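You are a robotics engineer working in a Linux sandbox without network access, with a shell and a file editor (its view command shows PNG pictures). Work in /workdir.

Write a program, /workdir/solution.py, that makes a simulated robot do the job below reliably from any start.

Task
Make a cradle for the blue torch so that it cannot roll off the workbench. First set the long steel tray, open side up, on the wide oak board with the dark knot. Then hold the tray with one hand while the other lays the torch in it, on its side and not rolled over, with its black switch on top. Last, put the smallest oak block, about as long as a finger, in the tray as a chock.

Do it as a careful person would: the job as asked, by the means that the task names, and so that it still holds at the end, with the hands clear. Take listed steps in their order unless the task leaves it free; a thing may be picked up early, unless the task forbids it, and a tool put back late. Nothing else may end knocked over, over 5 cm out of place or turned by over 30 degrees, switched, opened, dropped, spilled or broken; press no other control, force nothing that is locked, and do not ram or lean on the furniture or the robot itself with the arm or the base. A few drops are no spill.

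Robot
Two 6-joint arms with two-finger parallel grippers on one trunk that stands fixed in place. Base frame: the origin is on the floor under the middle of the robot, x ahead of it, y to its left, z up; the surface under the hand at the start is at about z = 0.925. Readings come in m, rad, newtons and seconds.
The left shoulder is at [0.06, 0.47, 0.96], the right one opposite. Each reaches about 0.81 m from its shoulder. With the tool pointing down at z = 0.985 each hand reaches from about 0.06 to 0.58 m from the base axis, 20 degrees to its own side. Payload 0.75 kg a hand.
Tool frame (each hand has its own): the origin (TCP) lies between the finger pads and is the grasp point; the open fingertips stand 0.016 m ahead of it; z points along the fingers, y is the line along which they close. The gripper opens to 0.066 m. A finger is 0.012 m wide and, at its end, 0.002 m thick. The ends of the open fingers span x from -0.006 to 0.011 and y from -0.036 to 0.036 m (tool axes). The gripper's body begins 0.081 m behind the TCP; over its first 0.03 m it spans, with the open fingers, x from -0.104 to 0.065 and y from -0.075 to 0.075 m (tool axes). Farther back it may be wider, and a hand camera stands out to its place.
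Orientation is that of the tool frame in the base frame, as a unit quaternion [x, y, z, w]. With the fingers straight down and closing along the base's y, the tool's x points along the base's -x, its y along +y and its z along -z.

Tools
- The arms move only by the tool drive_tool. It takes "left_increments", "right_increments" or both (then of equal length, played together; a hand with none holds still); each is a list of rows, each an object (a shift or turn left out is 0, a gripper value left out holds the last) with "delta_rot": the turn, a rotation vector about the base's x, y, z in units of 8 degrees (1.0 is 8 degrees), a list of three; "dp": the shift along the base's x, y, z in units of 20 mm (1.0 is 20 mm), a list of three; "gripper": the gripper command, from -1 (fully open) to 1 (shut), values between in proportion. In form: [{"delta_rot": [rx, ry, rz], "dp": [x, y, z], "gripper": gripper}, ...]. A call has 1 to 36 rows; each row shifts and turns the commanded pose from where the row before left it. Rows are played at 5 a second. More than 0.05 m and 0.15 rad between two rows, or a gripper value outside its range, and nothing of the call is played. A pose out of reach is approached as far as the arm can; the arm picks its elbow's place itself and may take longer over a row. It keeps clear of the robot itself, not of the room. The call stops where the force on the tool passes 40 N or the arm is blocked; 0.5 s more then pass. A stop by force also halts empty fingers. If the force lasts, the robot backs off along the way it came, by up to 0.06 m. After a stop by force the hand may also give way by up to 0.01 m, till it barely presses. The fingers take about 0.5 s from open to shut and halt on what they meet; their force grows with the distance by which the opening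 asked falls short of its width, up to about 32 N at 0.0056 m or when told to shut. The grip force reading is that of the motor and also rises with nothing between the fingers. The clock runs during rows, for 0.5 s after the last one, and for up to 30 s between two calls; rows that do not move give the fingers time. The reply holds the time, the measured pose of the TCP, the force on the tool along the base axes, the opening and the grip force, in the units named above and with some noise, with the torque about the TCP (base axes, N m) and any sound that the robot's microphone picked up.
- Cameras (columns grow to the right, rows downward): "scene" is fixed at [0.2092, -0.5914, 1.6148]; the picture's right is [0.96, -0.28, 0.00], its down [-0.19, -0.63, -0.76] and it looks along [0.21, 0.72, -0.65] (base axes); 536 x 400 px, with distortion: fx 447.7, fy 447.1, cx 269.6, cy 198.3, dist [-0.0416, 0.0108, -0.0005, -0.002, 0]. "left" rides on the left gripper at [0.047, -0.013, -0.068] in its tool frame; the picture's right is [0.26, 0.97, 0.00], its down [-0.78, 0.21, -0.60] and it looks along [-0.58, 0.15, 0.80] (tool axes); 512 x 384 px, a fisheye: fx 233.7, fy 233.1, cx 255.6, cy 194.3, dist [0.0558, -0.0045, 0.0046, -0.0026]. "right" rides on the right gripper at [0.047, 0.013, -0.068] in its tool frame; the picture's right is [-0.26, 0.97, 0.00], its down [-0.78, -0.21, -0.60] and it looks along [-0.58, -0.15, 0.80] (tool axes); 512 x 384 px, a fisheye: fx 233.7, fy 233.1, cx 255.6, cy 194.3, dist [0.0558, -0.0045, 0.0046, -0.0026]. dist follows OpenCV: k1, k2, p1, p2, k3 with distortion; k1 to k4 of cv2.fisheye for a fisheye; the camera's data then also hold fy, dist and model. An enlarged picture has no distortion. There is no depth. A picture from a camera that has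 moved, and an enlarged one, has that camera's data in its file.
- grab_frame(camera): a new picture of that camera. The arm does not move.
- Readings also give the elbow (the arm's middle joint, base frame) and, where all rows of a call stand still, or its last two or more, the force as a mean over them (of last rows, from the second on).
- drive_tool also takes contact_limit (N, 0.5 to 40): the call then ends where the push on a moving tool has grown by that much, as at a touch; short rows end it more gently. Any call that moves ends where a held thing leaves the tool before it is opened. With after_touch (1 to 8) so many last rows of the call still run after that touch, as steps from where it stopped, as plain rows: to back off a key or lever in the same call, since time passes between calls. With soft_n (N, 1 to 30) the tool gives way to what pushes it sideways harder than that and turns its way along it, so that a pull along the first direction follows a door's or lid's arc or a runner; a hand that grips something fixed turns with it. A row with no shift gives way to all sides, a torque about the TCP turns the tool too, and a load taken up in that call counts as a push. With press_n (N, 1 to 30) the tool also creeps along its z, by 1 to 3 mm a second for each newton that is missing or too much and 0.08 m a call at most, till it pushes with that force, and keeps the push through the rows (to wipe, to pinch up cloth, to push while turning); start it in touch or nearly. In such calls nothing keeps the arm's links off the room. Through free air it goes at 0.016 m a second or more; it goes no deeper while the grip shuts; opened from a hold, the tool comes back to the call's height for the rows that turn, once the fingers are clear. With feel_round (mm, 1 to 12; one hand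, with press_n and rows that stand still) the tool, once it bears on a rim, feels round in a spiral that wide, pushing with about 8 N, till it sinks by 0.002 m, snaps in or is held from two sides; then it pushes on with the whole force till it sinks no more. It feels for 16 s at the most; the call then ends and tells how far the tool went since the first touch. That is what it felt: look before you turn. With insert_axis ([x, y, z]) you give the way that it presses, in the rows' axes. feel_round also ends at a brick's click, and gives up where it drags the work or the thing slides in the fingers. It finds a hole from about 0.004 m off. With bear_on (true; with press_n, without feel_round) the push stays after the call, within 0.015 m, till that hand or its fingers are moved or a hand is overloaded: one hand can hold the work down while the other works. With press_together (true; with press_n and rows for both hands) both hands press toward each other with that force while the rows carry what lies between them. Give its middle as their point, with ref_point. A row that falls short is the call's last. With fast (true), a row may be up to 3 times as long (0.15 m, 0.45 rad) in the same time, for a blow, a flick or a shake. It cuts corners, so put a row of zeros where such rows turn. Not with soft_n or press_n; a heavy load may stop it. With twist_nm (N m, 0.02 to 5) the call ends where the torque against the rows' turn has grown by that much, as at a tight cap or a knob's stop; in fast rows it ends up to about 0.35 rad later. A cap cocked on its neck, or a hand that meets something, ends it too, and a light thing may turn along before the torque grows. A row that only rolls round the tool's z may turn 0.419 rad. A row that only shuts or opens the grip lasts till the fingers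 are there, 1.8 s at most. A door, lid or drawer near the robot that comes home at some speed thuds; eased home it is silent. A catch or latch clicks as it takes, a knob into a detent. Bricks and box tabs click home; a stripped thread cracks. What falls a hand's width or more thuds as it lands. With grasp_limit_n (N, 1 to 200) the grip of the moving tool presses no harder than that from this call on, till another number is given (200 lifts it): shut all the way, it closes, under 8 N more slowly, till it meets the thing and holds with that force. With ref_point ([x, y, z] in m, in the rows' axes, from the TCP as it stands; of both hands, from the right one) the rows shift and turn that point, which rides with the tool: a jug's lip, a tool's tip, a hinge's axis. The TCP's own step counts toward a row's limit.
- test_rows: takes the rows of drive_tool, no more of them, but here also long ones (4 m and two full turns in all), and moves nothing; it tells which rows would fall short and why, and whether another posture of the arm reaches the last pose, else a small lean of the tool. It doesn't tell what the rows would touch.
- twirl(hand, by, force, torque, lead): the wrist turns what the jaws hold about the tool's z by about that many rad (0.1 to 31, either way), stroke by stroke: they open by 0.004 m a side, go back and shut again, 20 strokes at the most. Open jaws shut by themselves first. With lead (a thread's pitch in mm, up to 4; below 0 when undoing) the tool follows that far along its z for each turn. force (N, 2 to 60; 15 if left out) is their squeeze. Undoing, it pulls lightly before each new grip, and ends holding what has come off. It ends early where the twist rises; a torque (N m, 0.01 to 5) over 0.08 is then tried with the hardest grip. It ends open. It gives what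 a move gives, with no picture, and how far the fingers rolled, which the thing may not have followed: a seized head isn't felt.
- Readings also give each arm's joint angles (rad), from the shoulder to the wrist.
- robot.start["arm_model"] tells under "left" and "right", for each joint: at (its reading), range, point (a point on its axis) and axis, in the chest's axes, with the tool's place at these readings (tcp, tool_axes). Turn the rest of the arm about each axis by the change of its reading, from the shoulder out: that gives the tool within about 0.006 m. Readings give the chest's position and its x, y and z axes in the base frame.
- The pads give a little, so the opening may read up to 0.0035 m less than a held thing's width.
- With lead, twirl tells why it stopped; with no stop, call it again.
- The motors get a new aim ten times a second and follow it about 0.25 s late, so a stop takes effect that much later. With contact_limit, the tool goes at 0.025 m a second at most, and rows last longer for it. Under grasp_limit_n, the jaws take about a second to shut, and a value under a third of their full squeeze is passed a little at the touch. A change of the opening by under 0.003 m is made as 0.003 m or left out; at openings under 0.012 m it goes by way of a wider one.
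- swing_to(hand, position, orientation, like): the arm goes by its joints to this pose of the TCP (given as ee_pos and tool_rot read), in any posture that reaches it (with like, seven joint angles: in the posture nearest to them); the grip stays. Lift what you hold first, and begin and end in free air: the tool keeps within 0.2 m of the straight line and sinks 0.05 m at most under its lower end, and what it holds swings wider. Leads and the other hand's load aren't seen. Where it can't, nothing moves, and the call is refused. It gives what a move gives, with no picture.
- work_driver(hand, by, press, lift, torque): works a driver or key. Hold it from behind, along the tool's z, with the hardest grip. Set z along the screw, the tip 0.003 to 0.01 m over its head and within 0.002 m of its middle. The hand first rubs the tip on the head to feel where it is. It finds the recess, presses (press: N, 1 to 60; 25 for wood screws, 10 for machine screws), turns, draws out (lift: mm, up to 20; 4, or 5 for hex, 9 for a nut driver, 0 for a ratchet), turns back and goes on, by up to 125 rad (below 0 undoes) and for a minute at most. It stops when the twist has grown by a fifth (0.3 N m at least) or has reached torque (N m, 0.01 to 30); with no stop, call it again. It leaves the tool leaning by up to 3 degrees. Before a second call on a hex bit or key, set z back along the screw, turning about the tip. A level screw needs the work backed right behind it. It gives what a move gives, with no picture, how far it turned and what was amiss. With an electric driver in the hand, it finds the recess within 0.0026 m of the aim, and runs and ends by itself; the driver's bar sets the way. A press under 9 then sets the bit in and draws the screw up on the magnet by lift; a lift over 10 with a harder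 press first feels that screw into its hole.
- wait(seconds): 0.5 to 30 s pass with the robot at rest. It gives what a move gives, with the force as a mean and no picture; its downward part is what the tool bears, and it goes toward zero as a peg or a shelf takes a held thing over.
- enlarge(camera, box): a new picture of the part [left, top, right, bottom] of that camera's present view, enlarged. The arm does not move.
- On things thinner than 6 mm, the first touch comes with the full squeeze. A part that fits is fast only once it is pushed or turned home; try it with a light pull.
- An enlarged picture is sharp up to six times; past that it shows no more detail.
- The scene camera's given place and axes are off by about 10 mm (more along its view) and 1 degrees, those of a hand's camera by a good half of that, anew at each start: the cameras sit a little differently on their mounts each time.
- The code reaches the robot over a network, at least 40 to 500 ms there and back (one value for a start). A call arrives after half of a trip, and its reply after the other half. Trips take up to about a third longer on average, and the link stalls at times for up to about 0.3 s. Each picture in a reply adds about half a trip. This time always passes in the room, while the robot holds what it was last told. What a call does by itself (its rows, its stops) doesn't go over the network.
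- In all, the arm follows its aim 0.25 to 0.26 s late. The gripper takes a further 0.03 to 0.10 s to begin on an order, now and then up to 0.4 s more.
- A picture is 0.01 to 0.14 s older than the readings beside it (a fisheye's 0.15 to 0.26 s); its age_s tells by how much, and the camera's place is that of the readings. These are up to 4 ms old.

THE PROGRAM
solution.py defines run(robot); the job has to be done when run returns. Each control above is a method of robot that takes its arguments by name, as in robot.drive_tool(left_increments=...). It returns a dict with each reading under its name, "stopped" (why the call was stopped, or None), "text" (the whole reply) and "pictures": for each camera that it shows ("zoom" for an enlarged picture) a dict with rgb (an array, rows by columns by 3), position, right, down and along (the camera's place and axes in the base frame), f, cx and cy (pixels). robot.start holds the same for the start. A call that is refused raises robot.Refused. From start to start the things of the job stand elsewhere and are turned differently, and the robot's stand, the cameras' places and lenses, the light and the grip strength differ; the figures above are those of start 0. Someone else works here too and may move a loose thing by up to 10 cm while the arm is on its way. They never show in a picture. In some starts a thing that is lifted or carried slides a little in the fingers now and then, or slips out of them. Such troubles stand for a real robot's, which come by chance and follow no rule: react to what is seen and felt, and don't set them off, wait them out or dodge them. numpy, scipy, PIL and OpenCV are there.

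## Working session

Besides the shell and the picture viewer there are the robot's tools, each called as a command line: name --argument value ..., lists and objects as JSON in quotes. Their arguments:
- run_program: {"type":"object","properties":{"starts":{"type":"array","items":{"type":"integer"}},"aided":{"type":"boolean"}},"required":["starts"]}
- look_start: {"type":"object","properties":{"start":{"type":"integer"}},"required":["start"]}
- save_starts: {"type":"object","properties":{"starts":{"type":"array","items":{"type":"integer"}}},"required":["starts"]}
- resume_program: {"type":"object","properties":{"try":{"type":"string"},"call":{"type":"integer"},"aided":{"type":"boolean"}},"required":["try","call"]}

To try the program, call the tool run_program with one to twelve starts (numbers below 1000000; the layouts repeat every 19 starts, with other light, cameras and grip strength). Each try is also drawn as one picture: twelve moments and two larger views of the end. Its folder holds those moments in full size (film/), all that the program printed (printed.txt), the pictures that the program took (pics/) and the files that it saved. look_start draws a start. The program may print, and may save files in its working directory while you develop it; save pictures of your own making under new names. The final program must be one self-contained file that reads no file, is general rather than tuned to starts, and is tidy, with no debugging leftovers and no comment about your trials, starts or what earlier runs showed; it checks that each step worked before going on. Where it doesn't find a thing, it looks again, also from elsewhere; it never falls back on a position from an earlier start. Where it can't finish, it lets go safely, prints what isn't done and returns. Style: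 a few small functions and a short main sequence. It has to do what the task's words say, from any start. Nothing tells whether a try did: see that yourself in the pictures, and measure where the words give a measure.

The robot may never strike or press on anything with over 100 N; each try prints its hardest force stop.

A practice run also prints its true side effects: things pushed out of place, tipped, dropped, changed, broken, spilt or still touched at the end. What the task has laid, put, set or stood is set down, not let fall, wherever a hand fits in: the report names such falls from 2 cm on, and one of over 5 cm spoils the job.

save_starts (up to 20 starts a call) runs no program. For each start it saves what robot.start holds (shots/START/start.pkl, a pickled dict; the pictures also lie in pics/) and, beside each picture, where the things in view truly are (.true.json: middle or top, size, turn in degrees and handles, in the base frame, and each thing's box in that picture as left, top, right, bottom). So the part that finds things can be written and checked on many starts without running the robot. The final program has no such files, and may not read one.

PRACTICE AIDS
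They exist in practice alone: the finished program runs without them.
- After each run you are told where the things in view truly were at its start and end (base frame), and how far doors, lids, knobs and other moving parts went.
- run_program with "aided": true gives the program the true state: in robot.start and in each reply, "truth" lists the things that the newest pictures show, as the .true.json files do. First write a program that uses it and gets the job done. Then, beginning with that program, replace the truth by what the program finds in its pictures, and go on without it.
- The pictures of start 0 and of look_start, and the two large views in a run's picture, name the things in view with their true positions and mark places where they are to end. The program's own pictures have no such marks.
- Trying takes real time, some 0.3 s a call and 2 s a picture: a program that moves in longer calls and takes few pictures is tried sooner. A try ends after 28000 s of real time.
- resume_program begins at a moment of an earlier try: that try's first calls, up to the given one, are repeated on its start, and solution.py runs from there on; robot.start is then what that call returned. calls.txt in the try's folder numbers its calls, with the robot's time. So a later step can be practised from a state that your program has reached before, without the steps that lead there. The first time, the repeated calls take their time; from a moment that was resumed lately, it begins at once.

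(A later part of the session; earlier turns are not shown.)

```bash
cd /workdir; cat src/10_geometry.py src/20_vision.py
```

```text
"""Cradle a torch: tray onto the board, torch into the held tray, block beside it.

Things are found by fitting their outlines in the pictures. Each hand steers by its
own camera, because the arm's readings are several millimetres and degrees off.
"""
import contextlib
import itertools

import cv2
import numpy as np
from scipy.spatial import ConvexHull
from scipy.spatial.transform import Rotation

DEG = np.pi / 180
UP = np.array([0.0, 0.0, 1.0])
BENCH_Z = 0.925


class Trouble(Exception):
    """A step did not work."""


# ---------------------------------------------------------------- geometry

def turn(x=0.0, y=0.0, z=0.0):
    """The rotation matrix of a rotation vector."""
    return cv2.Rodrigues(np.array([x, y, z], float))[0]


def turn_vector(matrix):
    return Rotation.from_matrix(matrix).as_rotvec()


def frame(position=(0, 0, 0), rotation=np.eye(3)):
    pose = np.eye(4)
    pose[:3, :3], pose[:3, 3] = rotation, position
    return pose


def flat(x, y, z, yaw):
    return frame((x, y, z), turn(z=yaw))


def inverse(pose):
    return frame(-pose[:3, :3].T @ pose[:3, 3], pose[:3, :3].T)


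def apply(pose, points):
    return np.asarray(points, float) @ pose[:3, :3].T + pose[:3, 3]


def raised(pose, height):
    return frame(height * UP) @ pose


def about(point, rotation):
    """The motion that turns things about a point."""
    return frame(point - rotation @ point, rotation)


def apart(a, b):
    """How far two poses are apart, a degree counting as 1.5 mm."""
    gap = inverse(a) @ b
    return max(np.linalg.norm(gap[:3, 3]), 0.086 * np.linalg.norm(turn_vector(gap[:3, :3])))


def yaw_of(pose):
    return np.arctan2(pose[1, 0], pose[0, 0])


def levelled(pose, height):
    return flat(*pose[:2, 3], height, yaw_of(pose))


def is_level(pose):
    return pose[2, 2] > 1 - 1e-9


def wrap(angle, period=2 * np.pi):
    return (angle + period / 2) % period - period / 2


def unit(vectors):
    return vectors / (np.linalg.norm(vectors, axis=-1, keepdims=True) + 1e-12)


def corners(xs, ys, zs):
    return np.array(list(itertools.product(xs, ys, zs)), float)


class Solid:
    """A convex body, given by points on it."""

    def __init__(self, *points):
        self.points = np.vstack(points)
        hull = ConvexHull(self.points)
        self.planes = hull.equations
        self.faces = np.c_[np.repeat(np.arange(len(hull.simplices)), 3), hull.neighbors.ravel()]
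        self.edges = hull.simplices[:, [[1, 2], [0, 2], [0, 1]]].reshape(-1, 2)

    def outline(self, eye, step):
        """Points on the outline seen from the eye, with their tangents and outward normals."""
        front = (self.planes[:, :3] @ eye + self.planes[:, 3] > 0)[self.faces]
        start, end = self.points[self.edges[front[:, 0] & ~front[:, 1]].T]
        lengths = np.linalg.norm(end - start, axis=1)
        ends = np.cumsum(lengths)
        along = np.arange(step / 2, lengths.sum(), step)
        edge = np.searchsorted(ends, along)
        tangents = unit(end - start)[edge]
        points = end[edge] - tangents * (ends[edge] - along)[:, None]
        normals = unit(np.cross(tangents, points - eye))
        normals *= np.sign(np.sum(normals * (points - self.points.mean(0)), 1))[:, None]
        return np.stack([points, tangents, normals])

    def hides(self, eye, points, margin, reach=1.0):
        """Whether the rays from the eye to the points pass through the body."""
        slope = (points - eye) @ self.planes[:, :3].T + 1e-12
        crossing = (margin - self.planes[:, :3] @ eye - self.planes[:, 3]) / slope
        enters = np.where(slope < 0, crossing, 0).max(-1)
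        leaves = np.where(slope > 0, crossing, reach).min(-1)
        return np.maximum(enters, 0) < np.minimum(leaves, reach)

    def distance(self, points):
        """How far the points lie outside the body, at least."""
        return (points @ self.planes[:, :3].T + self.planes[:, 3]).max(-1)


def rounded_ring(length, width, radius, z):
    angles = (np.linspace(0, 1, 6) + np.arange(4)[:, None]) * np.pi / 2
    centres = np.array([[1, 1], [-1, 1], [-1, -1], [1, -1]]) * [length / 2 - radius, width / 2 - radius]
    ring = centres[:, None] + radius * np.stack([np.cos(angles), np.sin(angles)], -1)
    return np.c_[ring.reshape(-1, 2), np.full(angles.size, z)]


def lathe(*profile):
    """Points on a body of revolution about x, from (x, radius) pairs."""
    angles = np.arange(24) * np.pi / 12
    return np.array([[x, r * np.cos(a), r * np.sin(a)] for x, r in profile for a in angles])


def slab(length, width, bottom, top):
    return Solid(corners((-length / 2, length / 2), (-width / 2, width / 2), (bottom, top)))


# ---------------------------------------------------------------- the things

class Thing:
    """A thing's shape, lying along x with its foot at the origin, and how it shows."""

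    def __init__(self, name, cue, level, solids, faces=(), period=np.pi, mirrored=False):
        self.name, self.cue, self.level, self.period = name, cue, level, period
        self.solids, self.faces, self.mirrored = solids, faces, mirrored
        self.radius = max(np.linalg.norm(s.points[:, :2], axis=1).max() for s in solids)

    def outline(self, pose, eye, whole=True):
        """Outline points, tangents and normals; unless whole, only those of its bright faces."""
        eye = apply(inverse(pose), eye)
        parts = [face.outline(eye, self.radius / 30) for face in self.faces]
        for solid in self.solids if whole or not parts else ():
            part = solid.outline(eye, self.radius / 30)
            for other in self.solids:
                if other is not solid:
                    part = part[:, ~other.hides(eye, part[0], -0.0003, reach=9)]
            parts.append(part)
        outline = np.concatenate(parts, 1) @ pose[:3, :3].T
        points, tangents, normals = outline[:, outline[2, :, 2] > -0.3] if self.mirrored else outline
        return points + pose[:3, 3], tangents, normals


TORCH_AXIS = frame((0, 0, 0.0193), turn(y=-2.9 * DEG))
SWITCH_AT = -16 * DEG    # the middle of the switch, about the axis, when the torch lies switch up
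TORCH = Thing("torch", "blue", 0.02, [
    Solid(apply(TORCH_AXIS, lathe((-0.0825, 0.013), (-0.0805, 0.015), (0.024, 0.015)))),
    Solid(apply(TORCH_AXIS, lathe((0.021, 0.015), (0.042, 0.022), (0.0825, 0.022))))], period=2 * np.pi)
TRAY = Thing("tray", "steel", 0.023, [
    Solid(rounded_ring(0.225, 0.125, 0.036, 0.0232), rounded_ring(0.207, 0.107, 0.027, 0.002))])
BOARD = Thing("board", "pale", 0.038, [slab(0.2, 0.14, 0, 0.038)], [slab(0.2, 0.14, 0.0378, 0.038)])
BLOCK = Thing("block", "pale", 0.02, [slab(0.06, 0.03, 0, 0.02)], [slab(0.06, 0.03, 0.0198, 0.02)])
# How each thing may look: the block can stand on its edge, and the steel mirrors the lower edges of what lies in it.
ON_WOOD = {BOARD: [BOARD], TRAY: [TRAY], TORCH: [TORCH],
           BLOCK: [BLOCK, Thing("block", "pale", 0.03, [slab(0.06, 0.02, 0, 0.03)], [slab(0.06, 0.02, 0.0298, 0.03)])]}
ON_STEEL = {TORCH: [Thing("torch", "blue", 0.02, TORCH.solids, period=2 * np.pi, mirrored=True)],
            BLOCK: [Thing("block", "warm", look.level, look.solids, mirrored=True) for look in ON_WOOD[BLOCK]]}
BOARD_Z = BENCH_Z + 0.038
FLOOR = 0.004    # the tray's floor above its foot


def rolled(angle):
    """The turn of the torch about its own axis."""
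    return TORCH_AXIS @ frame(rotation=turn(x=angle)) @ inverse(TORCH_AXIS)

# ---------------------------------------------------------------- seeing

def sample(image, pixels):
    pixels = pixels.astype(np.float32)
    return cv2.remap(image, pixels[..., 0], pixels[..., 1], cv2.INTER_LINEAR, borderMode=cv2.BORDER_REPLICATE)


class View:
    """A picture, the correction of its camera's pose, and the (pose, solid) pairs in the way."""

    def __init__(self, picture, correction=np.eye(4), covers=()):
        self.picture, self.covers = picture, list(covers)
        axes = np.transpose([picture["right"], picture["down"], picture["along"]])
        self.pose = correction @ frame(picture["position"], axes)
        red, green, blue = cv2.split(cv2.GaussianBlur(picture["rgb"].astype(np.float32), (0, 0), 0.7))
        cool = (blue - red) / (blue + red + 20)
        bench = corners(np.arange(0.3, 0.8, 0.015), np.arange(-0.4, 0.5, 0.015), [BENCH_Z])
        bench = bench[self.shows(bench)]
        cool -= np.percentile(sample(cool, self.project(bench)[None]) if len(bench) else cool, 30)
        # Each cue is higher on its thing than around it; a step of 1 is a faint edge.
        self.cues = {"blue": np.clip(cool, 0.1, 0.35) / 0.04, "steel": np.clip(cool, -0.01, 0.22) / 0.022,
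                     "pale": np.log(blue + 15) / 0.1, "dark": -np.clip(green, 60, 110) / 12}
        self.cues["warm"] = -self.cues["steel"]
        self.wood = ((cool < 0.055) | (red > 215)).astype(np.float32)

    @property
    def eye(self):
        return self.pose[:3, 3]

    def project(self, points):
        lens = self.picture
        x, y, z = np.moveaxis(apply(inverse(self.pose), points), -1, 0)
        if lens.get("model") == "fisheye":
            radius = np.hypot(x, y) + 1e-12
            angle = np.minimum(np.arctan2(radius, z), 1.5)
            scale = angle * np.polyval([*lens["dist"][::-1], 1], angle ** 2) / radius
            x, y = x * scale, y * scale
        else:
            x, y = x / np.maximum(z, 1e-3), y / np.maximum(z, 1e-3)
            k1, k2, p1, p2, k3 = lens.get("dist", np.zeros(5))
            r2 = np.minimum(x * x + y * y, 1.5)
            scale = np.polyval([k3, k2, k1, 1], r2)
            x, y = (x * scale + 2 * p1 * x * y + p2 * (r2 + 2 * x * x),
                    y * scale + 2 * p2 * x * y + p1 * (r2 + 2 * y * y))
        return np.stack([lens["cx"] + lens["f"] * x, lens["cy"] + lens.get("fy", lens["f"]) * y], -1)

    def shows(self, points):
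        """Whether the points lie in the picture, with nothing known in front of them."""
        lens, pixels = self.picture, self.project(points)
        shown = np.all((pixels > 3) & (pixels < np.array(lens["rgb"].shape[1::-1]) - 4), -1)
        if lens.get("model") == "fisheye":
            shown &= np.linalg.norm(pixels - [lens["cx"], lens["cy"]], axis=-1) < 1.11 * lens["f"]
        for pose, solid in self.covers:
            local = inverse(pose)
            shown &= ~solid.hides(apply(local, self.eye), apply(local, points), 0.0015)
        return shown

    def edges(self, cue, points, tangents, normals, reach):
        """For each outline point the best edge within reach pixels: place, normal, strength."""
        pixels = self.project(points)
        along = unit(self.project(points + 1e-4 * tangents) - pixels)
        across = along[:, ::-1] * [1, -1]
        across *= np.sign(np.sum(across * (self.project(points + 1e-4 * normals) - pixels), 1))[:, None]
        span = 4 if reach > 4 else 3
        steps = np.arange(-2 * reach - span, 2 * reach + span + 1) / 2
        lines = pixels[:, None] + steps[:, None] * across[:, None]
        profiles = np.mean([sample(self.cues[cue], lines + k * along[:, None]) for k in (-1.5, 0, 1.5)], 0)
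        drops, steps = profiles[:, :-2 * span] - profiles[:, 2 * span:], steps[span:-span]
        best = np.clip(np.argmax(drops * np.exp(-0.3 * (steps / reach) ** 2), 1), 1, len(steps) - 2)
        before, peak, after = (drops[np.arange(len(best)), best + k] for k in (-1, 0, 1))
        shift = np.clip((before - after) / np.minimum(2 * (before - 2 * peak + after), -1e-9), -1, 1)
        return pixels + across * (steps[best] + shift / 2)[:, None], across, peak


def search(view, thing, guess, spread, yaw_spread, count=3):
    """The flat poses around a guess at which the picture best matches the thing's outline."""
    cell = max(thing.radius / 45, 0.002, max(spread) / 200)
    blur, rim = 1.6, int(1.4 * thing.radius / cell) + 4
    height = guess[2, 3] + thing.level
    xs, ys = (np.arange(-int(s / cell) - rim, int(s / cell) + rim + 1) * cell for s in spread)
    grid = np.stack(np.meshgrid(guess[0, 3] + xs, guess[1, 3] + ys, height), -1)[:, :, 0]
    pixels = view.project(grid)
    slope = -np.array(np.gradient(cv2.GaussianBlur(sample(view.cues[thing.cue], pixels), (0, 0), blur))[::-1])
    slope *= view.shows(grid) / np.sqrt(np.sum(slope ** 2, 0) + (0.6 / blur) ** 2)
    if thing.cue == "pale":
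        slope *= cv2.erode(sample(view.wood, pixels), np.ones((3, 3)))
    step = 2.5 * cell / thing.radius
    yaws = yaw_of(guess) + step * np.arange(-int(yaw_spread / step), int(yaw_spread / step) + 1)
    scores = []
    for yaw in yaws:
        points, _, normals = thing.outline(flat(*guess[:3, 3], yaw), view.eye, whole=False)
        shadow = view.eye + (points - view.eye) * (height - view.eye[2]) / (points[:, 2:] - view.eye[2])
        columns, rows = np.clip(np.rint((shadow - guess[:3, 3])[:, :2] / cell).astype(int), -rim, rim).T + rim
        score = 0
        for component, weights in zip(slope, unit(normals[:, :2]).T):
            stencil = np.zeros((2 * rim + 1, 2 * rim + 1), np.float32)
            np.add.at(stencil, (rows, columns), weights / len(points))
            score = score + cv2.matchTemplate(component.astype(np.float32), stencil, cv2.TM_CCORR)
        scores.append(score)
    scores, found, near = np.array(scores), [], int(0.012 / cell)
    for _ in range(count):
        k, row, column = np.unravel_index(np.argmax(scores), scores.shape)
        found.append((scores[k, row, column], flat(*grid[row + rim, column + rim, :2], guess[2, 3], yaws[k])))
        alike = np.abs(wrap(yaws - yaws[k], thing.period)) < 0.5
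        scores[alike, max(row - near, 0):row + near + 1, max(column - near, 0):column + near + 1] = -1
    return found


class Fit:
    """A thing's outline fitted to a picture, starting from a guess.

    The guess may slide and turn flat (giving pose), and then rise and tilt (by skew) about
    the pivot or else about itself. slack holds the likely sizes of the slide, turn, rise and tilt.
    """

    def __init__(self, view, thing, guess, slack, pivot=None, reaches=(14, 8, 5, 3, 3)):
        def unpack(x):
            return (frame((x[0], x[1], 0)) @ about(guess[:3, 3], turn(z=x[2])),
                    raised(about(guess[:3, 3] if pivot is None else pivot, turn(x[4], x[5])), x[3]))

        def misses(x):
            slide, skew = unpack(x * scale)
            return np.sum((view.project(apply(skew @ slide, points)) - pixels) * across, 1)

        scale, x = np.array(slack)[[0, 0, 1, 2, 3, 3]], np.zeros(6)
        self.pose, self.skew, self.matched, self.support, self.strain = guess, np.eye(4), 0.0, 0.0, 0.0
        for reach in reaches:
            slide, skew = unpack(x * scale)
            outline = np.array(thing.outline(skew @ slide @ guess, view.eye))
            shown = view.shows(outline[0]) if outline.size else np.zeros(0, bool)
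            if shown.sum() < 12:
                return
            pixels, across, strength = view.edges(thing.cue, *outline[:, shown], reach)
            pixels, across = pixels[strength > 1], across[strength > 1]
            points = apply(inverse(skew @ slide), outline[0, shown][strength > 1])
            for _ in range(4):
                miss = misses(x)
                slopes = np.transpose([(misses(x + 1e-3 * e) - miss) / 1e-3 for e in np.eye(6)])
                weighted = slopes.T * 0.25 / (1 + (miss / max(reach / 3, 1)) ** 2) ** 2
                x = x - np.linalg.solve(weighted @ slopes + np.eye(6), weighted @ miss + x)
        slide, self.skew = unpack(x * scale)
        self.pose = slide @ guess
        good = np.sum(np.abs(misses(x)) < 1.5)
        self.matched, self.support = good / len(shown), good / shown.sum()
        self.strain = np.linalg.norm(x[3:])

    @property
    def sure(self):
        return self.matched > 0.25 and self.support > 0.66 and self.strain < 4


def sure_fits(view, thing, guess, spread, yaw_spread, slack, pivot=None):
    """The sure fits of a thing at and around a guess, as (merit, fit) pairs."""
    found = search(view, thing, guess, (spread, spread), yaw_spread)
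    tilt = inverse(levelled(guess, guess[2, 3])) @ guess
    starts = [(found[0][0], guess)] + [(score, pose @ tilt) for score, pose in found]
    fits = [(score, Fit(view, thing, pose, slack, pivot)) for score, pose in starts]
    return [(score + fit.matched - 0.03 * fit.strain - 0.1 * np.linalg.norm((fit.pose - guess)[:2, 3]) / spread, fit)
            for score, fit in fits if fit.sure]


def best_fit(rated):
    return max(rated, key=lambda pair: pair[0])[1]


def switch_roll(view, pose):
    """By how much the torch is rolled about its axis, as its switch shows; None if that is out of sight."""
    axis = pose @ TORCH_AXIS
    _, y, z = apply(inverse(axis), view.eye)
    angles, xs = np.arctan2(-y, z) + np.arange(-50, 51, 2) * DEG, np.arange(-0.01, 0.028, 0.002)
    points = apply(axis, 0.0168 * np.c_[0 * angles, -np.sin(angles), np.cos(angles)] + corners(xs, [0], [0])[:, None])
    shown, pixels = view.shows(points), view.project(points)
    if not shown.any():
        return None
    blue = sample(view.picture["rgb"][..., 2].astype(np.float32), pixels)
    black = shown & (sample(view.cues["blue"], pixels) < 7.5) & (blue < 0.75 * np.percentile(blue[shown], 75))
    rolls = np.arctan2(-y, z) + np.arange(-70, 71) * DEG
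    votes = (np.abs(xs[:, None] - xs) < 0.007) @ (2.0 * black - shown) @ (np.abs(angles[:, None] - rolls) < 19.5 * DEG)
    votes = votes.max(0)
    return wrap(rolls[votes == votes.max()].mean() - SWITCH_AT) if votes.max() > 18 else None
```

```bash
cd /workdir; cat src/30_arm.py src/40_hand.py
```

```text
# ---------------------------------------------------------------- moving

UPPER_ARM, FOREARM, HAND = 0.30585, 0.3, 0.2
WIDE = 0.066
STIFFNESS = 600    # N/m at the tool
BODY_BOXES = [((-0.025, 0.025), (-0.075, 0.075), (-0.12, -0.07)),      # finger rail
              ((-0.104, 0.065), (-0.025, 0.025), (-0.125, -0.081)),    # camera brackets
              ((-0.04, 0.04), (-0.04, 0.04), (-0.24, -0.1))]           # wrist
BODY = [Solid(corners(*box)) for box in BODY_BOXES]
BODY_POINTS = np.vstack([corners(*(np.linspace(a, b, int((b - a) / 0.03) + 2) for a, b in box)) for box in BODY_BOXES])
# Cross-sections of a finger: x from, x to, y from, y to (from the jaw's plane), z.
FINGER_END = (-0.0027, 0.0072, 0.0001, 0.0014, 0.016), (-0.0154, 0.0144, 0.0036, 0.0174, -0.02)
FINGER_STEM = *FINGER_END, (-0.032, 0.012, 0.006, 0.03, -0.065)
FINGER_ROOT = ((-0.01, 0.014, 0.003, 0.022, -0.018), (-0.01, 0.028, 0.003, 0.023, -0.032),
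               (-0.01, 0.032, 0.003, 0.023, -0.046), (-0.01, 0.022, 0.003, 0.023, -0.07))


def fingers(opening, sections):
    points = np.vstack([corners(s[:2], s[2:4], s[4:]) for s in sections]) + [0, opening / 2, 0]
    return [Solid(points), Solid(points * [1, -1, 1])]


def finger_points(opening):
    """Points all over the outer parts of both fingers."""
    tip, stem = (corners(np.linspace(*s[:2], 3), s[2:4], s[4:]) + [0, opening / 2, 0] for s in FINGER_END)
    points = np.vstack(np.linspace(tip, stem, 7))
    return np.vstack([points, points * [1, -1, 1]])


def hand_at(position, heading=0.0, pitch=0.0, roll=0.0):
    """A tool pose with the fingers pointing down, forward by pitch and to the left by roll."""
    return frame(position, turn(z=heading) @ turn(x=roll) @ turn(y=np.pi - pitch))


def wrist_of(pose):
    return pose[:3, 3] - HAND * pose[:3, 2]


def clearance(points, obstacles):
    """How far some points stay from the (pose, solid) obstacles."""
    return min(solid.distance(apply(inverse(place), points)).min() for place, solid in obstacles)


class Arm:
    """Moves a tool to true poses, as far as the errors of its readings have been learnt."""

    def __init__(self, robot, side):
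        self.robot, self.side, self.reply, self.other = robot, side, robot.start, None
        chest = frame(robot.start["chest position"], np.transpose(robot.start["chest axes"]))
        self.shoulder = apply(chest, robot.start["arm_model"][side]["point"][1])
        self.wrist_offsets, self.rise, self.aim = np.zeros(3), 0.0, self.reading

    @property
    def reading(self):
        return frame(self.reply[self.side + "_ee_pos"],
                     Rotation.from_quat(self.reply[self.side + "_tool_rot"]).as_matrix())

    @property
    def opening(self):
        return self.reply[self.side + "_opening"]

    @property
    def push(self):
        """The upward force on the tool, the joints' friction included."""
        return self.reply[self.side + "_ft_force"][2]

    @property
    def pose(self):
        return self.corrected(self.reading)

    def corrected(self, reading, sign=1):
        """The true pose at a reading or, with sign -1, the reading at a true pose."""
        error = turn(*sign * self.wrist_axes(reading) @ self.wrist_offsets)
        return raised(about(wrist_of(reading), error) @ reading, sign * self.rise)

    def learn(self, error):
        """Take in that the tool's true pose is error @ pose, in height and orientation."""
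        true = error @ self.pose
        self.wrist_offsets += np.linalg.solve(self.wrist_axes(self.reading), turn_vector(error[:3, :3]))
        self.rise += true[2, 3] - self.pose[2, 3]

    def bearing(self, place):
        return np.arctan2(*(place[:3, 3] - self.shoulder)[1::-1])

    def forearm(self, reading):
        """The forearm's axes (z along it), and the wrist's distance and bearing from the shoulder."""
        x, y, z = wrist = wrist_of(reading) - self.shoulder
        stretch, bearing = np.linalg.norm(wrist), np.arctan2(y, x)
        bend = np.arccos(min((FOREARM ** 2 + stretch ** 2 - UPPER_ARM ** 2) / (2 * FOREARM * stretch), 1))
        return turn(z=bearing) @ turn(y=np.arctan2(np.hypot(x, y), z) + bend), stretch, bearing

    def wrist_axes(self, reading):
        along, tool = self.forearm(reading)[0][:, 2], reading[:3, 2]
        return np.transpose([along, unit(np.cross(along, tool)), tool])

    def posture(self, reading):
        """The wrist's distance and bearing from the shoulder, and its three joint angles."""
        axes, stretch, bearing = self.forearm(reading)
        m = axes.T @ reading[:3, :3]
        return stretch, bearing, np.arctan2(m[1, 2], m[0, 2]), np.arccos(m[2, 2]), np.arctan2(m[2, 1], -m[2, 0])

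    def effort(self, pose):
        """How awkward a pose is for the arm: 0 when easy, 1 near its limits."""
        stretch, _, twist, flex, spin = self.posture(self.corrected(pose, -1))
        return max(0, (stretch - 0.53) / 0.06, (0.26 - stretch) / 0.06, (abs(twist) - 1.0) / 0.6,
                   (flex - 1.85) / 0.25, (0.7 - flex) / 0.35, (abs(spin) - 2.3) / 0.6)

    def within_reach(self, pose):
        """The pose, drawn back toward the shoulder as far as the arm needs."""
        back = unit((self.shoulder - wrist_of(pose)) * [1, 1, 0])
        poses = (frame(back * way) @ pose for way in np.arange(0, 0.3, 0.003))
        return next((p for p in poses if self.effort(p) < 1), pose)

    def play(self, rows, **options):
        """Play rows and let the arm settle. A stop makes the measured poses the commanded ones."""
        rows = rows + [{}]
        for k in range(0, len(rows), 36):
            reply = self.robot.drive_tool(**{self.side + "_increments": rows[k:k + 36]}, **options)
            self.reply = self.other.reply = reply
            if reply["stopped"] or "out of reach" in reply["text"]:
                self.aim, self.other.aim = self.reading, self.other.reading
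                break

    def drive(self, aim, step):
        """Move the commanded pose, the wrist going straight and the hand turning the way it can."""
        start, self.aim = self.aim, aim
        change = np.subtract(self.posture(aim), self.posture(start))
        yaw = change[1] - change[4]
        rest = turn_vector(turn(z=-yaw) @ aim[:3, :3] @ start[:3, :3].T)
        angle = abs(yaw + rest[2]) + np.linalg.norm(rest[:2])
        count = int(max(np.linalg.norm(aim[:3, 3] - start[:3, 3]) / step, angle / min(6 * step, 0.12))) + 1
        poses = []
        for t in np.linspace(0, 1, count + 1):
            rotation = turn(z=t * yaw) @ turn(*t * rest) @ start[:3, :3]
            between = (1 - t) * start + t * aim
            poses.append(frame(between[:3, 3] + HAND * (rotation[:, 2] - between[:3, 2]) * [1, 1, 0], rotation))
        self.play([{"dp": ((b - a)[:3, 3] / 0.02).tolist(),
                    "delta_rot": (turn_vector(b[:3, :3] @ a[:3, :3].T) / (8 * DEG)).tolist()}
                   for a, b in zip(poses, poses[1:])])

    def nudge(self, pose, step=0.008):
        """Shift the command by what still lies between the tool and a pose."""
        now = self.pose
        self.drive(frame((self.aim + pose - now)[:3, 3], pose[:3, :3] @ now[:3, :3].T @ self.aim[:3, :3]), step)

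    def move(self, pose, tolerance=0.015, step=0.02):
        """Go to a pose, as near as it is in reach, and correct what the soft joints leave over."""
        pose = self.within_reach(pose)
        if apart(self.pose, pose) > 0.08 or pose[2, 3] > self.pose[2, 3] + 0.015:
            self.drive(raised(self.corrected(pose, -1), 0.008), step)
        for _ in range(3):
            if apart(self.pose, pose) > tolerance:
                self.nudge(pose, step / 2)
        if apart(self.pose, pose) > 0.025:
            raise Trouble(f"the {self.side} hand was held up")

    def sink(self, pose, leeway=0.005):
        """Come down to a pose from a little above; friction holds the joints back, so that takes several pushes."""
        self.move(raised(pose, 0.018), 0.005)
        self.nudge(raised(pose, 0.007), 0.005)
        for _ in range(8):
            left_over = self.pose[2, 3] - pose[2, 3]
            if left_over < 0.001 or self.push > 14:
                break
            self.nudge(pose if left_over > 0.003 else raised(self.pose, -0.003), 0.004)
        left_over = self.pose[2, 3] - pose[2, 3]
        if self.push > 10:
            self.drive(raised(self.aim, (self.push - 6) / STIFFNESS), 0.01)
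        if left_over > leeway:
            raise Trouble(f"the {self.side} hand met something on its way down")

    def set_jaws(self, opening, force=200):
        self.play([{"gripper": float(np.clip(1 - 2 * opening / WIDE, -1, 1))}, {}], grasp_limit_n=force)


# ---------------------------------------------------------------- eye and hand together

# How far a fit may slide, turn, rise and tilt from its guess.
UNKNOWN_ARM = 0.02, 0.1, 0.012, 0.06
KNOWN_ARM = 0.006, 0.05, 0.004, 0.004
ASLANT = 0.006, 0.05, 0.008, 0.1
IN_THE_SCENE = 0.01, 0.1, 0.015, 0.012
# How far the fingers open to take each thing, and between which openings they are when they hold it.
OPENING = {TRAY: 0.028, TORCH: 0.048, BLOCK: 0.048}
THICKNESS = {TRAY: (0.001, 0.008), TORCH: (0.024, 0.036), BLOCK: (0.015, 0.042)}


def scene_places(picture, thing, count):
    """The likeliest poses of a thing on the bench, by the scene camera."""
    view = View(picture)
    found = search(view, thing, flat(0.52, 0, BENCH_Z, 0), (0.3, 0.52), thing.period / 2, count)
    return [Fit(view, thing, pose, IN_THE_SCENE, view.eye, (3, 2, 2)).pose for _, pose in found]


def leaning_poses(thing, pose):
    """Ways in which a thing near a pose may lean on the board or on the tray."""
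    heights = {BOARD: (), TRAY: (0.02,)}.get(thing, (0.025, 0.055))
    tilts = [(0, -0.25), (0, 0.25)] + ([(0, 0)] if thing is TORCH else [(-0.3, 0), (0.3, 0)])
    return [levelled(pose, BENCH_Z + height) @ frame(rotation=turn(*tilt)) for height in heights for tilt in tilts]


def lies_over(pose, place, half_length, half_width):
    x, y, _ = apply(inverse(place), pose[:3, 3])
    return abs(x) < half_length and abs(y) < half_width


class Hand(Arm):
    """An arm with its camera, and its own idea of where the things are."""

    def __init__(self, robot, side, places):
        super().__init__(robot, side)
        self.places, self.mount = dict(places), np.eye(4)
        self.landmark = places[BOARD]                   # the board as first seen, to compare notes with the other hand
        self.load = self.held = self.taken_at = None    # the thing it carries, its pose in the hand, the hand's pose then

    def shared(self, pose):
        """A pose as the other hand has it, in this hand's terms."""
        return frame((self.landmark - self.other.landmark)[:3, 3]) @ pose

    def solids(self, pose):
        jaws = fingers(self.opening, FINGER_STEM) + fingers(self.opening, FINGER_ROOT)
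        return [(pose, solid) for solid in jaws + BODY]

    def things(self, *but):
        return [(pose, solid) for thing, pose in self.places.items() if thing not in but for solid in thing.solids]

    def picture(self):
        return self.robot.grab_frame(camera=self.side)["pictures"][self.side]

    def view(self, thing, picture=None):
        """A view in which to find a thing; the open tray hides only the board."""
        covers = self.things(thing) if thing is BOARD else self.things(thing, TRAY, BOARD)
        covers += self.solids(self.pose)[:4] + self.other.solids(self.shared(self.other.pose))
        return View(picture or self.picture(), self.pose @ self.mount @ inverse(self.reading), covers)

    def calibrate_camera(self):
        """Find how the camera truly sits, from the open fingers against two backgrounds."""
        picture = self.picture()
        view = View({**picture, "rgb": np.maximum(picture["rgb"], self.robot.start["pictures"][self.side]["rgb"])})
        ends = Thing("fingers", "dark", 0, fingers(WIDE, FINGER_END))
        fit = Fit(view, ends, self.reading, (0.007, 0.006, 0.007, 0.006), view.eye, (30, 20, 10, 5, 3))
        if fit.matched > 0.4:
            self.mount = inverse(fit.skew @ fit.pose) @ self.reading

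    def get_bearings(self):
        """Learn the errors of the camera and of the arm's readings, by looking at the board."""
        in_scene = self.places[BOARD]
        self.move(self.vantage(raised(in_scene, BOARD.level), 25))
        self.calibrate_camera()
        for _ in range(2):
            self.spot(BOARD, 25, UNKNOWN_ARM)
            seen = inverse(self.pose) @ self.places[BOARD]
            twist = wrap(yaw_of(in_scene) - yaw_of(self.places[BOARD]), np.pi)
            if abs(twist) < 15 * DEG:
                self.learn(about(self.pose[:3, 3], turn(z=twist)))
                self.places[BOARD] = levelled(self.pose @ seen, BENCH_Z)
        self.landmark = self.places[BOARD]

    def vantage(self, place, lean, swing=0.0):
        """An easy pose from which the camera sees all round a place."""
        heading = self.bearing(place) + swing
        poses = [hand_at(place[:3, 3], heading, pitch * DEG) @ frame((0.05, 0, -0.19)) for pitch in range(lean, 45, 5)]
        return next((pose for pose in poses if self.effort(pose) < 0.7), poses[-1])

    def level_under(self, thing, pose):
        """The height of what would bear a thing at a pose."""
        if thing in (TORCH, BLOCK) and lies_over(pose, self.places[TRAY], 0.1, 0.052):
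            return self.places[TRAY][2, 3] + FLOOR
        return BOARD_Z if thing is not BOARD and lies_over(pose, self.places[BOARD], 0.1, 0.07) else BENCH_Z

    def find(self, thing, picture, guess, spread, yaw_spread, slack=KNOWN_ARM):
        """Find a thing that lies flat around a guess, note its place, and learn from it how the hand stands."""
        view, rated = self.view(thing, picture), []
        around = corners(*[np.linspace(-spread, spread, 9)] * 2, [0])
        for level in {self.level_under(thing, frame(step) @ guess) for step in around}:
            for look in (ON_WOOD if level in (BENCH_Z, BOARD_Z) else ON_STEEL)[thing]:
                fits = sure_fits(view, look, levelled(guess, level), spread, yaw_spread, slack, self.pose[:3, 3])
                rated += [(merit, fit) for merit, fit in fits if self.level_under(thing, fit.pose) == level]
        if rated:
            fit = best_fit(rated)
            seen = inverse(self.pose) @ fit.skew @ fit.pose
            self.learn(inverse(fit.skew))
            self.places[thing] = levelled(self.pose @ seen, fit.pose[2, 3])
        return bool(rated)

    def find_aslant(self, thing, picture, guesses, spread=0.025, yaw_spread=0.2):
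        """Find a thing that hangs in the air or leans on something around some guesses, and note its place."""
        view, looks = self.view(thing, picture), [thing, ON_STEEL[BLOCK][0]] if thing is BLOCK else [thing]
        rated = [pair for look in looks for guess in guesses
                 for pair in sure_fits(view, look, guess, spread, yaw_spread, ASLANT)]
        if rated:
            fit = best_fit(rated)
            self.places[thing] = fit.skew @ fit.pose
        return bool(rated)

    def track(self, thing, picture=None):
        """Look again at a thing that should be where it was; tells how far off it lies."""
        before = self.places[thing]
        if not (self.find(thing, picture, before, 0.025, 0.15) if is_level(before)
                else self.find_aslant(thing, picture, [before])):
            raise Trouble(f"the {thing.name} is not where it was")
        return apart(before, self.places[thing])

    def still_sees(self, thing, picture):
        """Whether a thing still lies where it did, though little of it may show."""
        fit = Fit(self.view(thing, picture), thing, self.places[thing], KNOWN_ARM, self.pose[:3, 3])
        return fit.support > 0.55 and apart(fit.pose, self.places[thing]) < 0.012

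    def outlooks(self, thing):
        """Where to look for a thing and from which side: its last place, the scene camera's hints, all over."""
        for swing in (0, 0.7, -0.7):
            yield self.places[thing], swing
        self.park()
        for pose in scene_places(self.robot.grab_frame(camera="scene")["pictures"]["scene"], thing, 3):
            yield pose, 0
        for x, y in itertools.product((0.4, 0.58), (0.0, 0.18, 0.36)):
            yield flat(x, np.copysign(y, self.shoulder[1]), BENCH_Z, 0), 0

    def spot(self, thing, lean=10, slack=KNOWN_ARM):
        """Look for a thing from above until it is found; returns the picture that shows it."""
        for guess, swing in self.outlooks(thing):
            self.move(self.vantage(raised(guess, thing.level), lean, swing))
            picture = self.picture()
            if (self.find(thing, picture, guess, 0.15, thing.period / 2, slack)
                    or self.find_aslant(thing, picture, leaning_poses(thing, guess), 0.15, thing.period / 2)):
                return picture
        raise Trouble(f"the {thing.name} is nowhere to be seen")

    def follow_load(self, picture):
        """Allow for a slide of the load in the fingers."""
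        guess = self.pose @ self.held
        if self.find_aslant(self.load, picture, [guess]):
            seen = self.places[self.load][:3, 3]
            if np.linalg.norm(seen - guess[:3, 3]) > 0.005:
                self.held = inverse(self.pose) @ frame(seen, guess[:3, :3])

    def play(self, rows, **options):
        """Play rows, and check that the load stays in the fingers."""
        super().play(rows, **options)
        thing = self.load
        if thing:
            self.places[thing] = self.pose @ self.held
            if self.opening < THICKNESS[thing][0]:
                self.load, self.places[thing] = None, levelled(self.places[thing], BENCH_Z)
                raise Trouble(f"the {thing.name} slipped out of the fingers")

    def reach_for(self, thing, grip):
        """Bring the open fingers to a grip on a thing, steering by the camera on the way down."""
        self.move(raised(self.places[thing] @ grip, 0.11))
        self.set_jaws(OPENING[thing])
        self.track(thing)
        for _ in range(4):
            self.move(raised(self.places[thing] @ grip, 0.06), 0.008)
            if self.track(thing) < 0.004:
                return self.sink(self.places[thing] @ grip)
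        raise Trouble(f"the {thing.name} keeps moving")

    def clasp(self, thing, force=200):
        """Shut the fingers, and check that what they hold is as thick as expected."""
        self.set_jaws(0, force)
        least, most = THICKNESS[thing]
        if not least < self.opening < most:
            raise Trouble(f"the {self.side} hand missed the {thing.name}")

    def take(self, thing, grip, counted_as):
        """Take hold of a thing by a grip. From then on the grip counts as another, which turns the thing."""
        self.reach_for(thing, grip)
        self.clasp(thing)
        self.load, self.taken_at = thing, self.pose
        self.held = inverse(self.pose) @ self.places[thing] @ grip @ inverse(counted_as)

    def lift(self, height):
        """Raise the load straight up to a height."""
        self.move(raised(self.pose, height - (self.pose @ self.held)[2, 3]), step=0.015)

    def carry(self, pose, tolerance=0.015):
        self.move(pose @ inverse(self.held), tolerance, 0.015)

    def set_down(self, pose, gap):
        """Lower the load to a pose until it rests, and let go of it."""
        self.sink(raised(pose, -0.002) @ inverse(self.held), 0.01)
        self.let_go(gap)

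    def let_go(self, gap):
        """Open the fingers by a gap and draw them up."""
        if self.load:
            place = self.places[self.load]
            self.places[self.load], self.load = levelled(place, self.level_under(self.load, place)), None
        self.set_jaws(self.opening + gap)
        self.move(raised(self.pose, max(BENCH_Z + 0.13 - self.pose[2, 3], 0)), step=0.01)

    def put_back(self):
        """Return the load to where it was taken from, and withdraw."""
        if self.load:
            with contextlib.suppress(Trouble):
                height = max(self.pose[2, 3], self.taken_at[2, 3]) + 0.03
                for pose in (self.pose, self.taken_at):
                    self.move(raised(pose, height - pose[2, 3]))
                self.sink(self.taken_at)
        with contextlib.suppress(Trouble):
            self.let_go(0.016)
            self.park()

    def park(self):
        """Rise clear of the things and draw back toward the shoulder."""
        self.move(raised(self.pose, max(BENCH_Z + 0.17 - self.pose[2, 3], 0)))
        inward = -np.sign(self.shoulder[1])
        self.move(hand_at(self.shoulder + [0.25, 0.15 * inward, 0.17], 0.5 * inward))
        self.set_jaws(WIDE)
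```

```bash
cd /workdir; cat src/50_plan.py src/60_job.py
```

```text
# ---------------------------------------------------------------- planning

BENCH = flat(0.5, 0, 0, 0), slab(3, 3, 0, BENCH_Z)
UNFIT = 3    # the cost from which a plan will not do


def cheapest(options):
    """The cheapest of some (cost, choices ...) options."""
    return min(options, key=lambda option: option[0])


def rim_grip(x, pitch, lean=0.0):
    """A grip on the tray's left wall, sloping as the wall does but for a lean."""
    return hand_at((x, 0.061, 0.024), 0, pitch, lean - 20 * DEG)


def side_grip(thing, x, heading, pitch, roll=0.0):
    """A grip across the torch or the block, as deep as keeps the fingertips off the ground."""
    height, gap = (0.0197, 0.007) if thing is TORCH else (0.01, 0.007)
    pose = frame((x, 0, height), turn(x=roll)) @ hand_at((0, 0, 0), heading, pitch)
    lowest = apply(pose, finger_points(0.044))[:, 2].min()
    return pose @ frame((0, 0, min((gap - 0.009 * abs(roll) - lowest) / pose[2, 2], 0)))


def reach_cost(hand, pose, hover=0.03):
    effort = max(hand.effort(pose), hand.effort(raised(pose, hover)) - 0.1)
    return effort ** 3 + 40 * max(effort - 0.95, 0)


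def room_cost(hand, thing, pose):
    """How tight it is for a hand at a grip on a thing."""
    body = clearance(apply(pose, BODY_POINTS), [BENCH, *hand.things()])
    tips = clearance(apply(pose, finger_points(0.046)), hand.things(thing, TRAY))
    return (max(0.02 - body, 0) / 0.014) ** 2 + (max(0.004 - tips, 0) / 0.006) ** 2


def pose_cost(hand, thing, pose):
    return reach_cost(hand, pose) + room_cost(hand, thing, pose)


class Laying:
    """The ways for the right hand to lay a torch that is rolled by some angle, and for the left to hold the tray."""

    def __init__(self, roll=0.0):
        self.lays, self.holds, costs = [], [], []
        for (x, grip_x, cost), pitch, lean in itertools.product([(0, 0.008, 0), (-0.008, 0, 0.5), (-0.012, -0.012, 2)],
                                                                np.arange(15, 46, 10) * DEG, (0, 12 * DEG)):
            steepest = max(lean, lean + roll, key=abs)
            grip = rolled(lean - steepest) @ side_grip(TORCH, grip_x, 0, pitch, steepest)
            self.lays.append((flat(x, -0.022, FLOOR, 3 * DEG), grip))    # on the right side, which leaves room for the chock
            costs.append(cost + pitch ** 2 + 10 * steepest ** 2 + UNFIT * (abs(steepest) > 27 * DEG))
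        self.costs = np.empty((len(costs), 0))
        for x, pitch in itertools.product((0, 0.03, 0.05, 0.07), np.arange(-20, 31, 10) * DEG):
            self.holds.append(rim_grip(x, pitch))
            body = apply(self.holds[-1], BODY_POINTS)
            gaps = [clearance(body, [(raised(spot @ grip, height), solid) for solid in BODY for height in (0, 0.04)])
                    for spot, grip in self.lays]
            self.costs = np.c_[self.costs, costs + (np.maximum(0.035 - np.array(gaps), 0) / 0.02) ** 2 + pitch ** 2]

    def cheapest(self, left, right, tray, pick_costs=0):
        """The cost, the torch's pose in the tray, the grip on it and the hold, with the tray where the left has it."""
        lay_costs = np.array([reach_cost(right, right.shared(tray) @ spot @ grip) for spot, grip in self.lays])
        beyond = np.array([apply(tray @ hold, BODY_POINTS)[:, 0].max() - tray[0, 3] - 0.1 for hold in self.holds])
        hold_costs = [reach_cost(left, tray @ hold) for hold in self.holds] + (np.maximum(beyond, 0) / 0.03) ** 2
        costs = self.costs + (lay_costs + pick_costs)[:, None] + hold_costs
        lay, hold = np.unravel_index(np.argmin(costs), costs.shape)
        return costs[lay, hold], *self.lays[lay], self.holds[hold]


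def plan_tray(left, right):
    """The grip on the tray as it lies, the same grip on it when level, and the pose on the board that suits both arms."""
    tray, board, laying, options = left.places[TRAY], left.places[BOARD], Laying(), []
    picks = [(reach_cost(left, tray @ grip, 0.06) + pitch ** 2, grip, rim_grip(0, pitch))
             for pitch in np.arange(15, 36, 10) * DEG for grip in [rim_grip(0, pitch, -np.arcsin(tray[2, 1]))]]
    shifts = sorted(corners(*[np.linspace(-1.2, 1.2, 7)] * 2, [0]), key=np.linalg.norm)
    for shift, yaw in itertools.product(shifts, np.arange(10, 65, 10) * DEG):
        goal = flat(*apply(board, shift * [0.03, 0.021, 0])[:2], BOARD_Z, yaw)
        cost, *grips = cheapest((cost + reach_cost(left, goal @ level), grip, level) for cost, grip, level in picks)
        cost += shift @ shift + 0.8 * abs(wrap(yaw - yaw_of(board), np.pi))
        if not options or cost + laying.costs.min() < cheapest(options)[0]:
            options.append((cost + laying.cheapest(left, right, goal)[0], *grips, goal))
    return cheapest(options)[1:]


def plan_torch(left, right, roll):
    """What it adds to the cost to take the torch as it lies, its pose in the tray, the grip on it and the hold."""
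    laying, torch = Laying(roll), right.places[TORCH] @ rolled(roll)
    pick_costs = [pose_cost(right, TORCH, torch @ grip) for _, grip in laying.lays]
    cost, *plan = laying.cheapest(left, right, left.places[TRAY], pick_costs)
    return cost - Laying().cheapest(left, right, left.places[TRAY])[0], *plan


def chock_pose(right):
    """The block's pose beside the torch's handle, on the side with more room."""
    torch, tray = right.places[TORCH], right.places[TRAY]
    x, y, _ = apply(inverse(tray) @ torch, (-0.035, 0, 0))
    return tray @ flat(np.clip(x, -0.05, 0.05), np.clip(y - np.sign(y) * 0.048, -0.03, 0.03), FLOOR, 0)


def plan_block(right):
    """The cost of taking the block straight to the tray, the grip, and the same grip on its pose there."""
    block, goal = right.places[BLOCK], chock_pose(right)
    return cheapest((pose_cost(right, BLOCK, block @ grip) + reach_cost(right, goal @ there) + pitch ** 2, grip, there)
                    for heading, pitch in itertools.product((0, np.pi), np.arange(0, 46, 5) * DEG)
                    for grip, there in [(side_grip(BLOCK, 0, heading, pitch), side_grip(BLOCK, 0, 0, pitch))])


def plan_regrip(right, thing, roll):
    """The grips by which to take a thing and to put it down again, rolled back as far as may be."""
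    place, options = right.places[thing], []
    for heading, pitch in itertools.product((0, np.pi), np.arange(0, 46, 15) * DEG):
        if thing is TORCH:
            for lean in np.clip(roll / 2, -30 * DEG, 30 * DEG) * np.array([1, 0.5, 0]):
                for x in (0.008, -0.02) if abs(roll - lean) < 40 * DEG else (-0.02,):    # off the switch
                    options.append((pitch ** 2 - 3 * abs(lean) - 20 * x, side_grip(TORCH, x, heading, pitch, lean),
                                    side_grip(TORCH, x, heading, pitch, -lean)))
        else:
            for askew, lean in itertools.product(np.arange(-25, 26, 12.5) * DEG, np.arange(-20, 21, 10) * DEG):
                grip = side_grip(BLOCK, 0, heading + askew, pitch, lean)
                options.append((pitch ** 2 + 4 * askew ** 2 + 10 * lean ** 2, grip, flat(0, 0, 0, -askew) @ grip))
    return cheapest((cost + pose_cost(right, thing, place @ grip), grip, after) for cost, grip, after in options)[1:]


def handy_pose(right, thing, grip):
    """A free pose on the bench to put a thing by a grip, from which it is easy to take to the tray."""
    here, options = right.places[thing], []
    points = np.vstack([solid.points for solid in thing.solids])
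    spots = [here[:3, 3], *corners(np.arange(0.42, 0.55, 0.04), right.places[BOARD][1, 3] - np.arange(0.17, 0.3, 0.04), [0])]
    for (x, y, _), turned in itertools.product(spots, np.arange(-90, 91, 15) * DEG):
        pose = flat(x, y, BENCH_Z, right.bearing(flat(x, y, 0, 0)) + turned)
        tight = max(0.04 - clearance(apply(pose, points), right.things(thing)), 0)
        cost = (tight / 0.012) ** 2 + 4 * np.linalg.norm((pose - here)[:2, 3]) + 20 * max(0.4 - x, 0) + 0.3 * turned ** 2
        if not options or cost < cheapest(options)[0]:
            cost += sum(pose_cost(right, thing, pose @ g) for g in (grip, side_grip(thing, 0, 0, 30 * DEG)))
            options.append((cost, pose))
    return cheapest(options)[1]


# ---------------------------------------------------------------- the job

def torch_roll(right, picture):
    """How far the torch is rolled; if no side shows the switch, it is underneath."""
    for swing in (0.9, -0.9, None):
        roll = switch_roll(right.view(TORCH, picture), right.places[TORCH])
        if roll is not None or swing is None:
            return np.pi if roll is None else roll
        right.move(right.vantage(raised(right.places[TORCH], TORCH.level), 30, swing))
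        picture = right.picture()
        right.track(TORCH, picture)


def rearrange(right, thing, roll=0.0):
    """Put a thing down on the bench so that it is easier to take: nearer, along the arm and less rolled."""
    grip, after = plan_regrip(right, thing, roll)
    goal = handy_pose(right, thing, after)
    right.take(thing, grip, after)
    height = right.places[thing][2, 3] + 0.05
    right.lift(height)
    right.carry(levelled(goal, height))
    right.follow_load(right.picture())
    right.set_down(goal, 0.016)


def bring_over_tray(right, goal):
    """Lift the load over the tray's rim and bring it in lengthwise; returns a picture from there."""
    right.lift(goal[2, 3] + 0.05)
    if apart(right.places[right.load], goal) > 0.1:
        right.carry(raised(goal, 0.05) @ frame((-0.08, 0, 0)))
    right.carry(raised(goal, 0.04), tolerance=0.008)
    picture = right.picture()
    right.follow_load(picture)
    return picture


def set_tray(left, right):
    left.spot(TRAY)
    right.places[TRAY] = right.shared(left.places[TRAY])
    right.spot(BOARD, 25)
    left.places[BOARD] = left.shared(right.places[BOARD])
    grip, level, goal = plan_tray(left, right)
    left.take(TRAY, grip, level)
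    left.lift(BOARD_Z + 0.03)
    left.carry(raised(goal, 0.03))
    picture = right.picture()
    if not right.find_aslant(TRAY, picture, [right.shared(left.places[TRAY])]):
        raise Trouble("the tray does not hang as it should")
    left.held = inverse(left.pose) @ left.shared(right.places[TRAY])
    if not right.still_sees(BOARD, picture):
        raise Trouble("the board is not where it was")
    left.set_down(goal, 0.025)


def lay_torch(left, right):
    for _ in range(6):
        roll = torch_roll(right, right.spot(TORCH))
        cost, spot, grip, hold = plan_torch(left, right, roll)
        if cost < UNFIT and right.places[TORCH][2, 3] == BENCH_Z:
            break
        rearrange(right, TORCH, roll)
    else:
        raise Trouble("the torch cannot be taken upright")
    right.take(TORCH, rolled(roll) @ grip, grip)
    left.reach_for(TRAY, hold)
    left.clasp(TRAY, 6)
    if apart(right.shared(left.places[TRAY]), right.places[TRAY]) > 0.015:
        right.places[TRAY] = right.shared(left.places[TRAY])
    goal = right.places[TRAY] @ spot
    bring_over_tray(right, goal)
    right.set_down(goal, 0.014)
    left.let_go(0.025)
    left.park()


def put_block(left, right):
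    for _ in range(3):
        right.spot(BLOCK)
        cost, grip, there = plan_block(right)
        if cost < UNFIT:
            break
        if lies_over(right.places[BLOCK], right.places[TRAY], 0.1, 0.052):
            return    # it has fallen in, too near the torch for the fingers
        rearrange(right, BLOCK)
    else:
        raise Trouble("the block is out of reach")
    right.take(BLOCK, grip, there)
    picture = bring_over_tray(right, chock_pose(right))
    if not right.still_sees(TRAY, picture):
        raise Trouble("the tray is not where it was")
    right.set_down(chock_pose(right), 0.008)


def tray_is_set(right, picture):
    board = right.places[BOARD]
    return (right.find(TRAY, picture, flat(*board[:2, 3], BOARD_Z, 0.7), 0.06, np.pi / 2)
            and lies_over(right.places[TRAY], board, 0.055, 0.04) and right.still_sees(BOARD, picture))


def lies_in_tray(right, picture, thing):
    tray = right.places[TRAY]
    return right.find(thing, picture, tray, 0.06, thing.period / 2) and right.places[thing][2, 3] == tray[2, 3] + FLOOR


def torch_is_laid(right, picture):
    roll = switch_roll(right.view(TORCH, picture), right.places[TORCH]) if lies_in_tray(right, picture, TORCH) else None
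    return roll is not None and abs(roll) < 15 * DEG


def block_is_in(right, picture):
    return lies_in_tray(right, picture, BLOCK)


ATTEMPTS = 15
STEPS = [(set_tray, tray_is_set, "the tray is not on the board"),
         (lay_torch, torch_is_laid, "the torch does not lie in the tray with its switch on top"),
         (put_block, block_is_in, "the block is not in the tray")]


def steps_that_hold(right, count):
    """How many of the first steps are seen to hold, from over the board."""
    done = 0
    for swing in (0, 0.5, -0.5):
        if done < count:
            right.move(right.vantage(raised(right.places[BOARD], 0.05), 25, swing))
            picture = right.picture()
        while done < count and STEPS[done][1](right, picture):
            done += 1
    return done


def try_next_step(left, right, done):
    """Try the first step that is not done; tells how many steps hold afterwards."""
    try:
        STEPS[done][0](left, right)
        return steps_that_hold(right, done + 1)
    except Trouble as trouble:
        print(f"Trying again: {trouble}.")
        right.put_back()
        left.put_back()
        return steps_that_hold(right, done)


def run(robot):
    scene = robot.start["pictures"]["scene"]
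    places = {thing: scene_places(scene, thing, 1)[0] for thing in (BOARD, TRAY, TORCH, BLOCK)}
    left, right = Hand(robot, "left", places), Hand(robot, "right", places)
    left.other, right.other = right, left
    done = 0
    try:
        left.get_bearings()
        left.spot(TRAY)
        right.get_bearings()
        for _ in range(ATTEMPTS):
            if done < len(STEPS):
                done = try_next_step(left, right, done)
    except (Trouble, robot.Refused) as trouble:
        print(f"Giving up: {trouble}.")
        left.put_back()
    right.put_back()
    for _, _, lack in STEPS[done:]:
        print(f"Not done: {lack}.")
```

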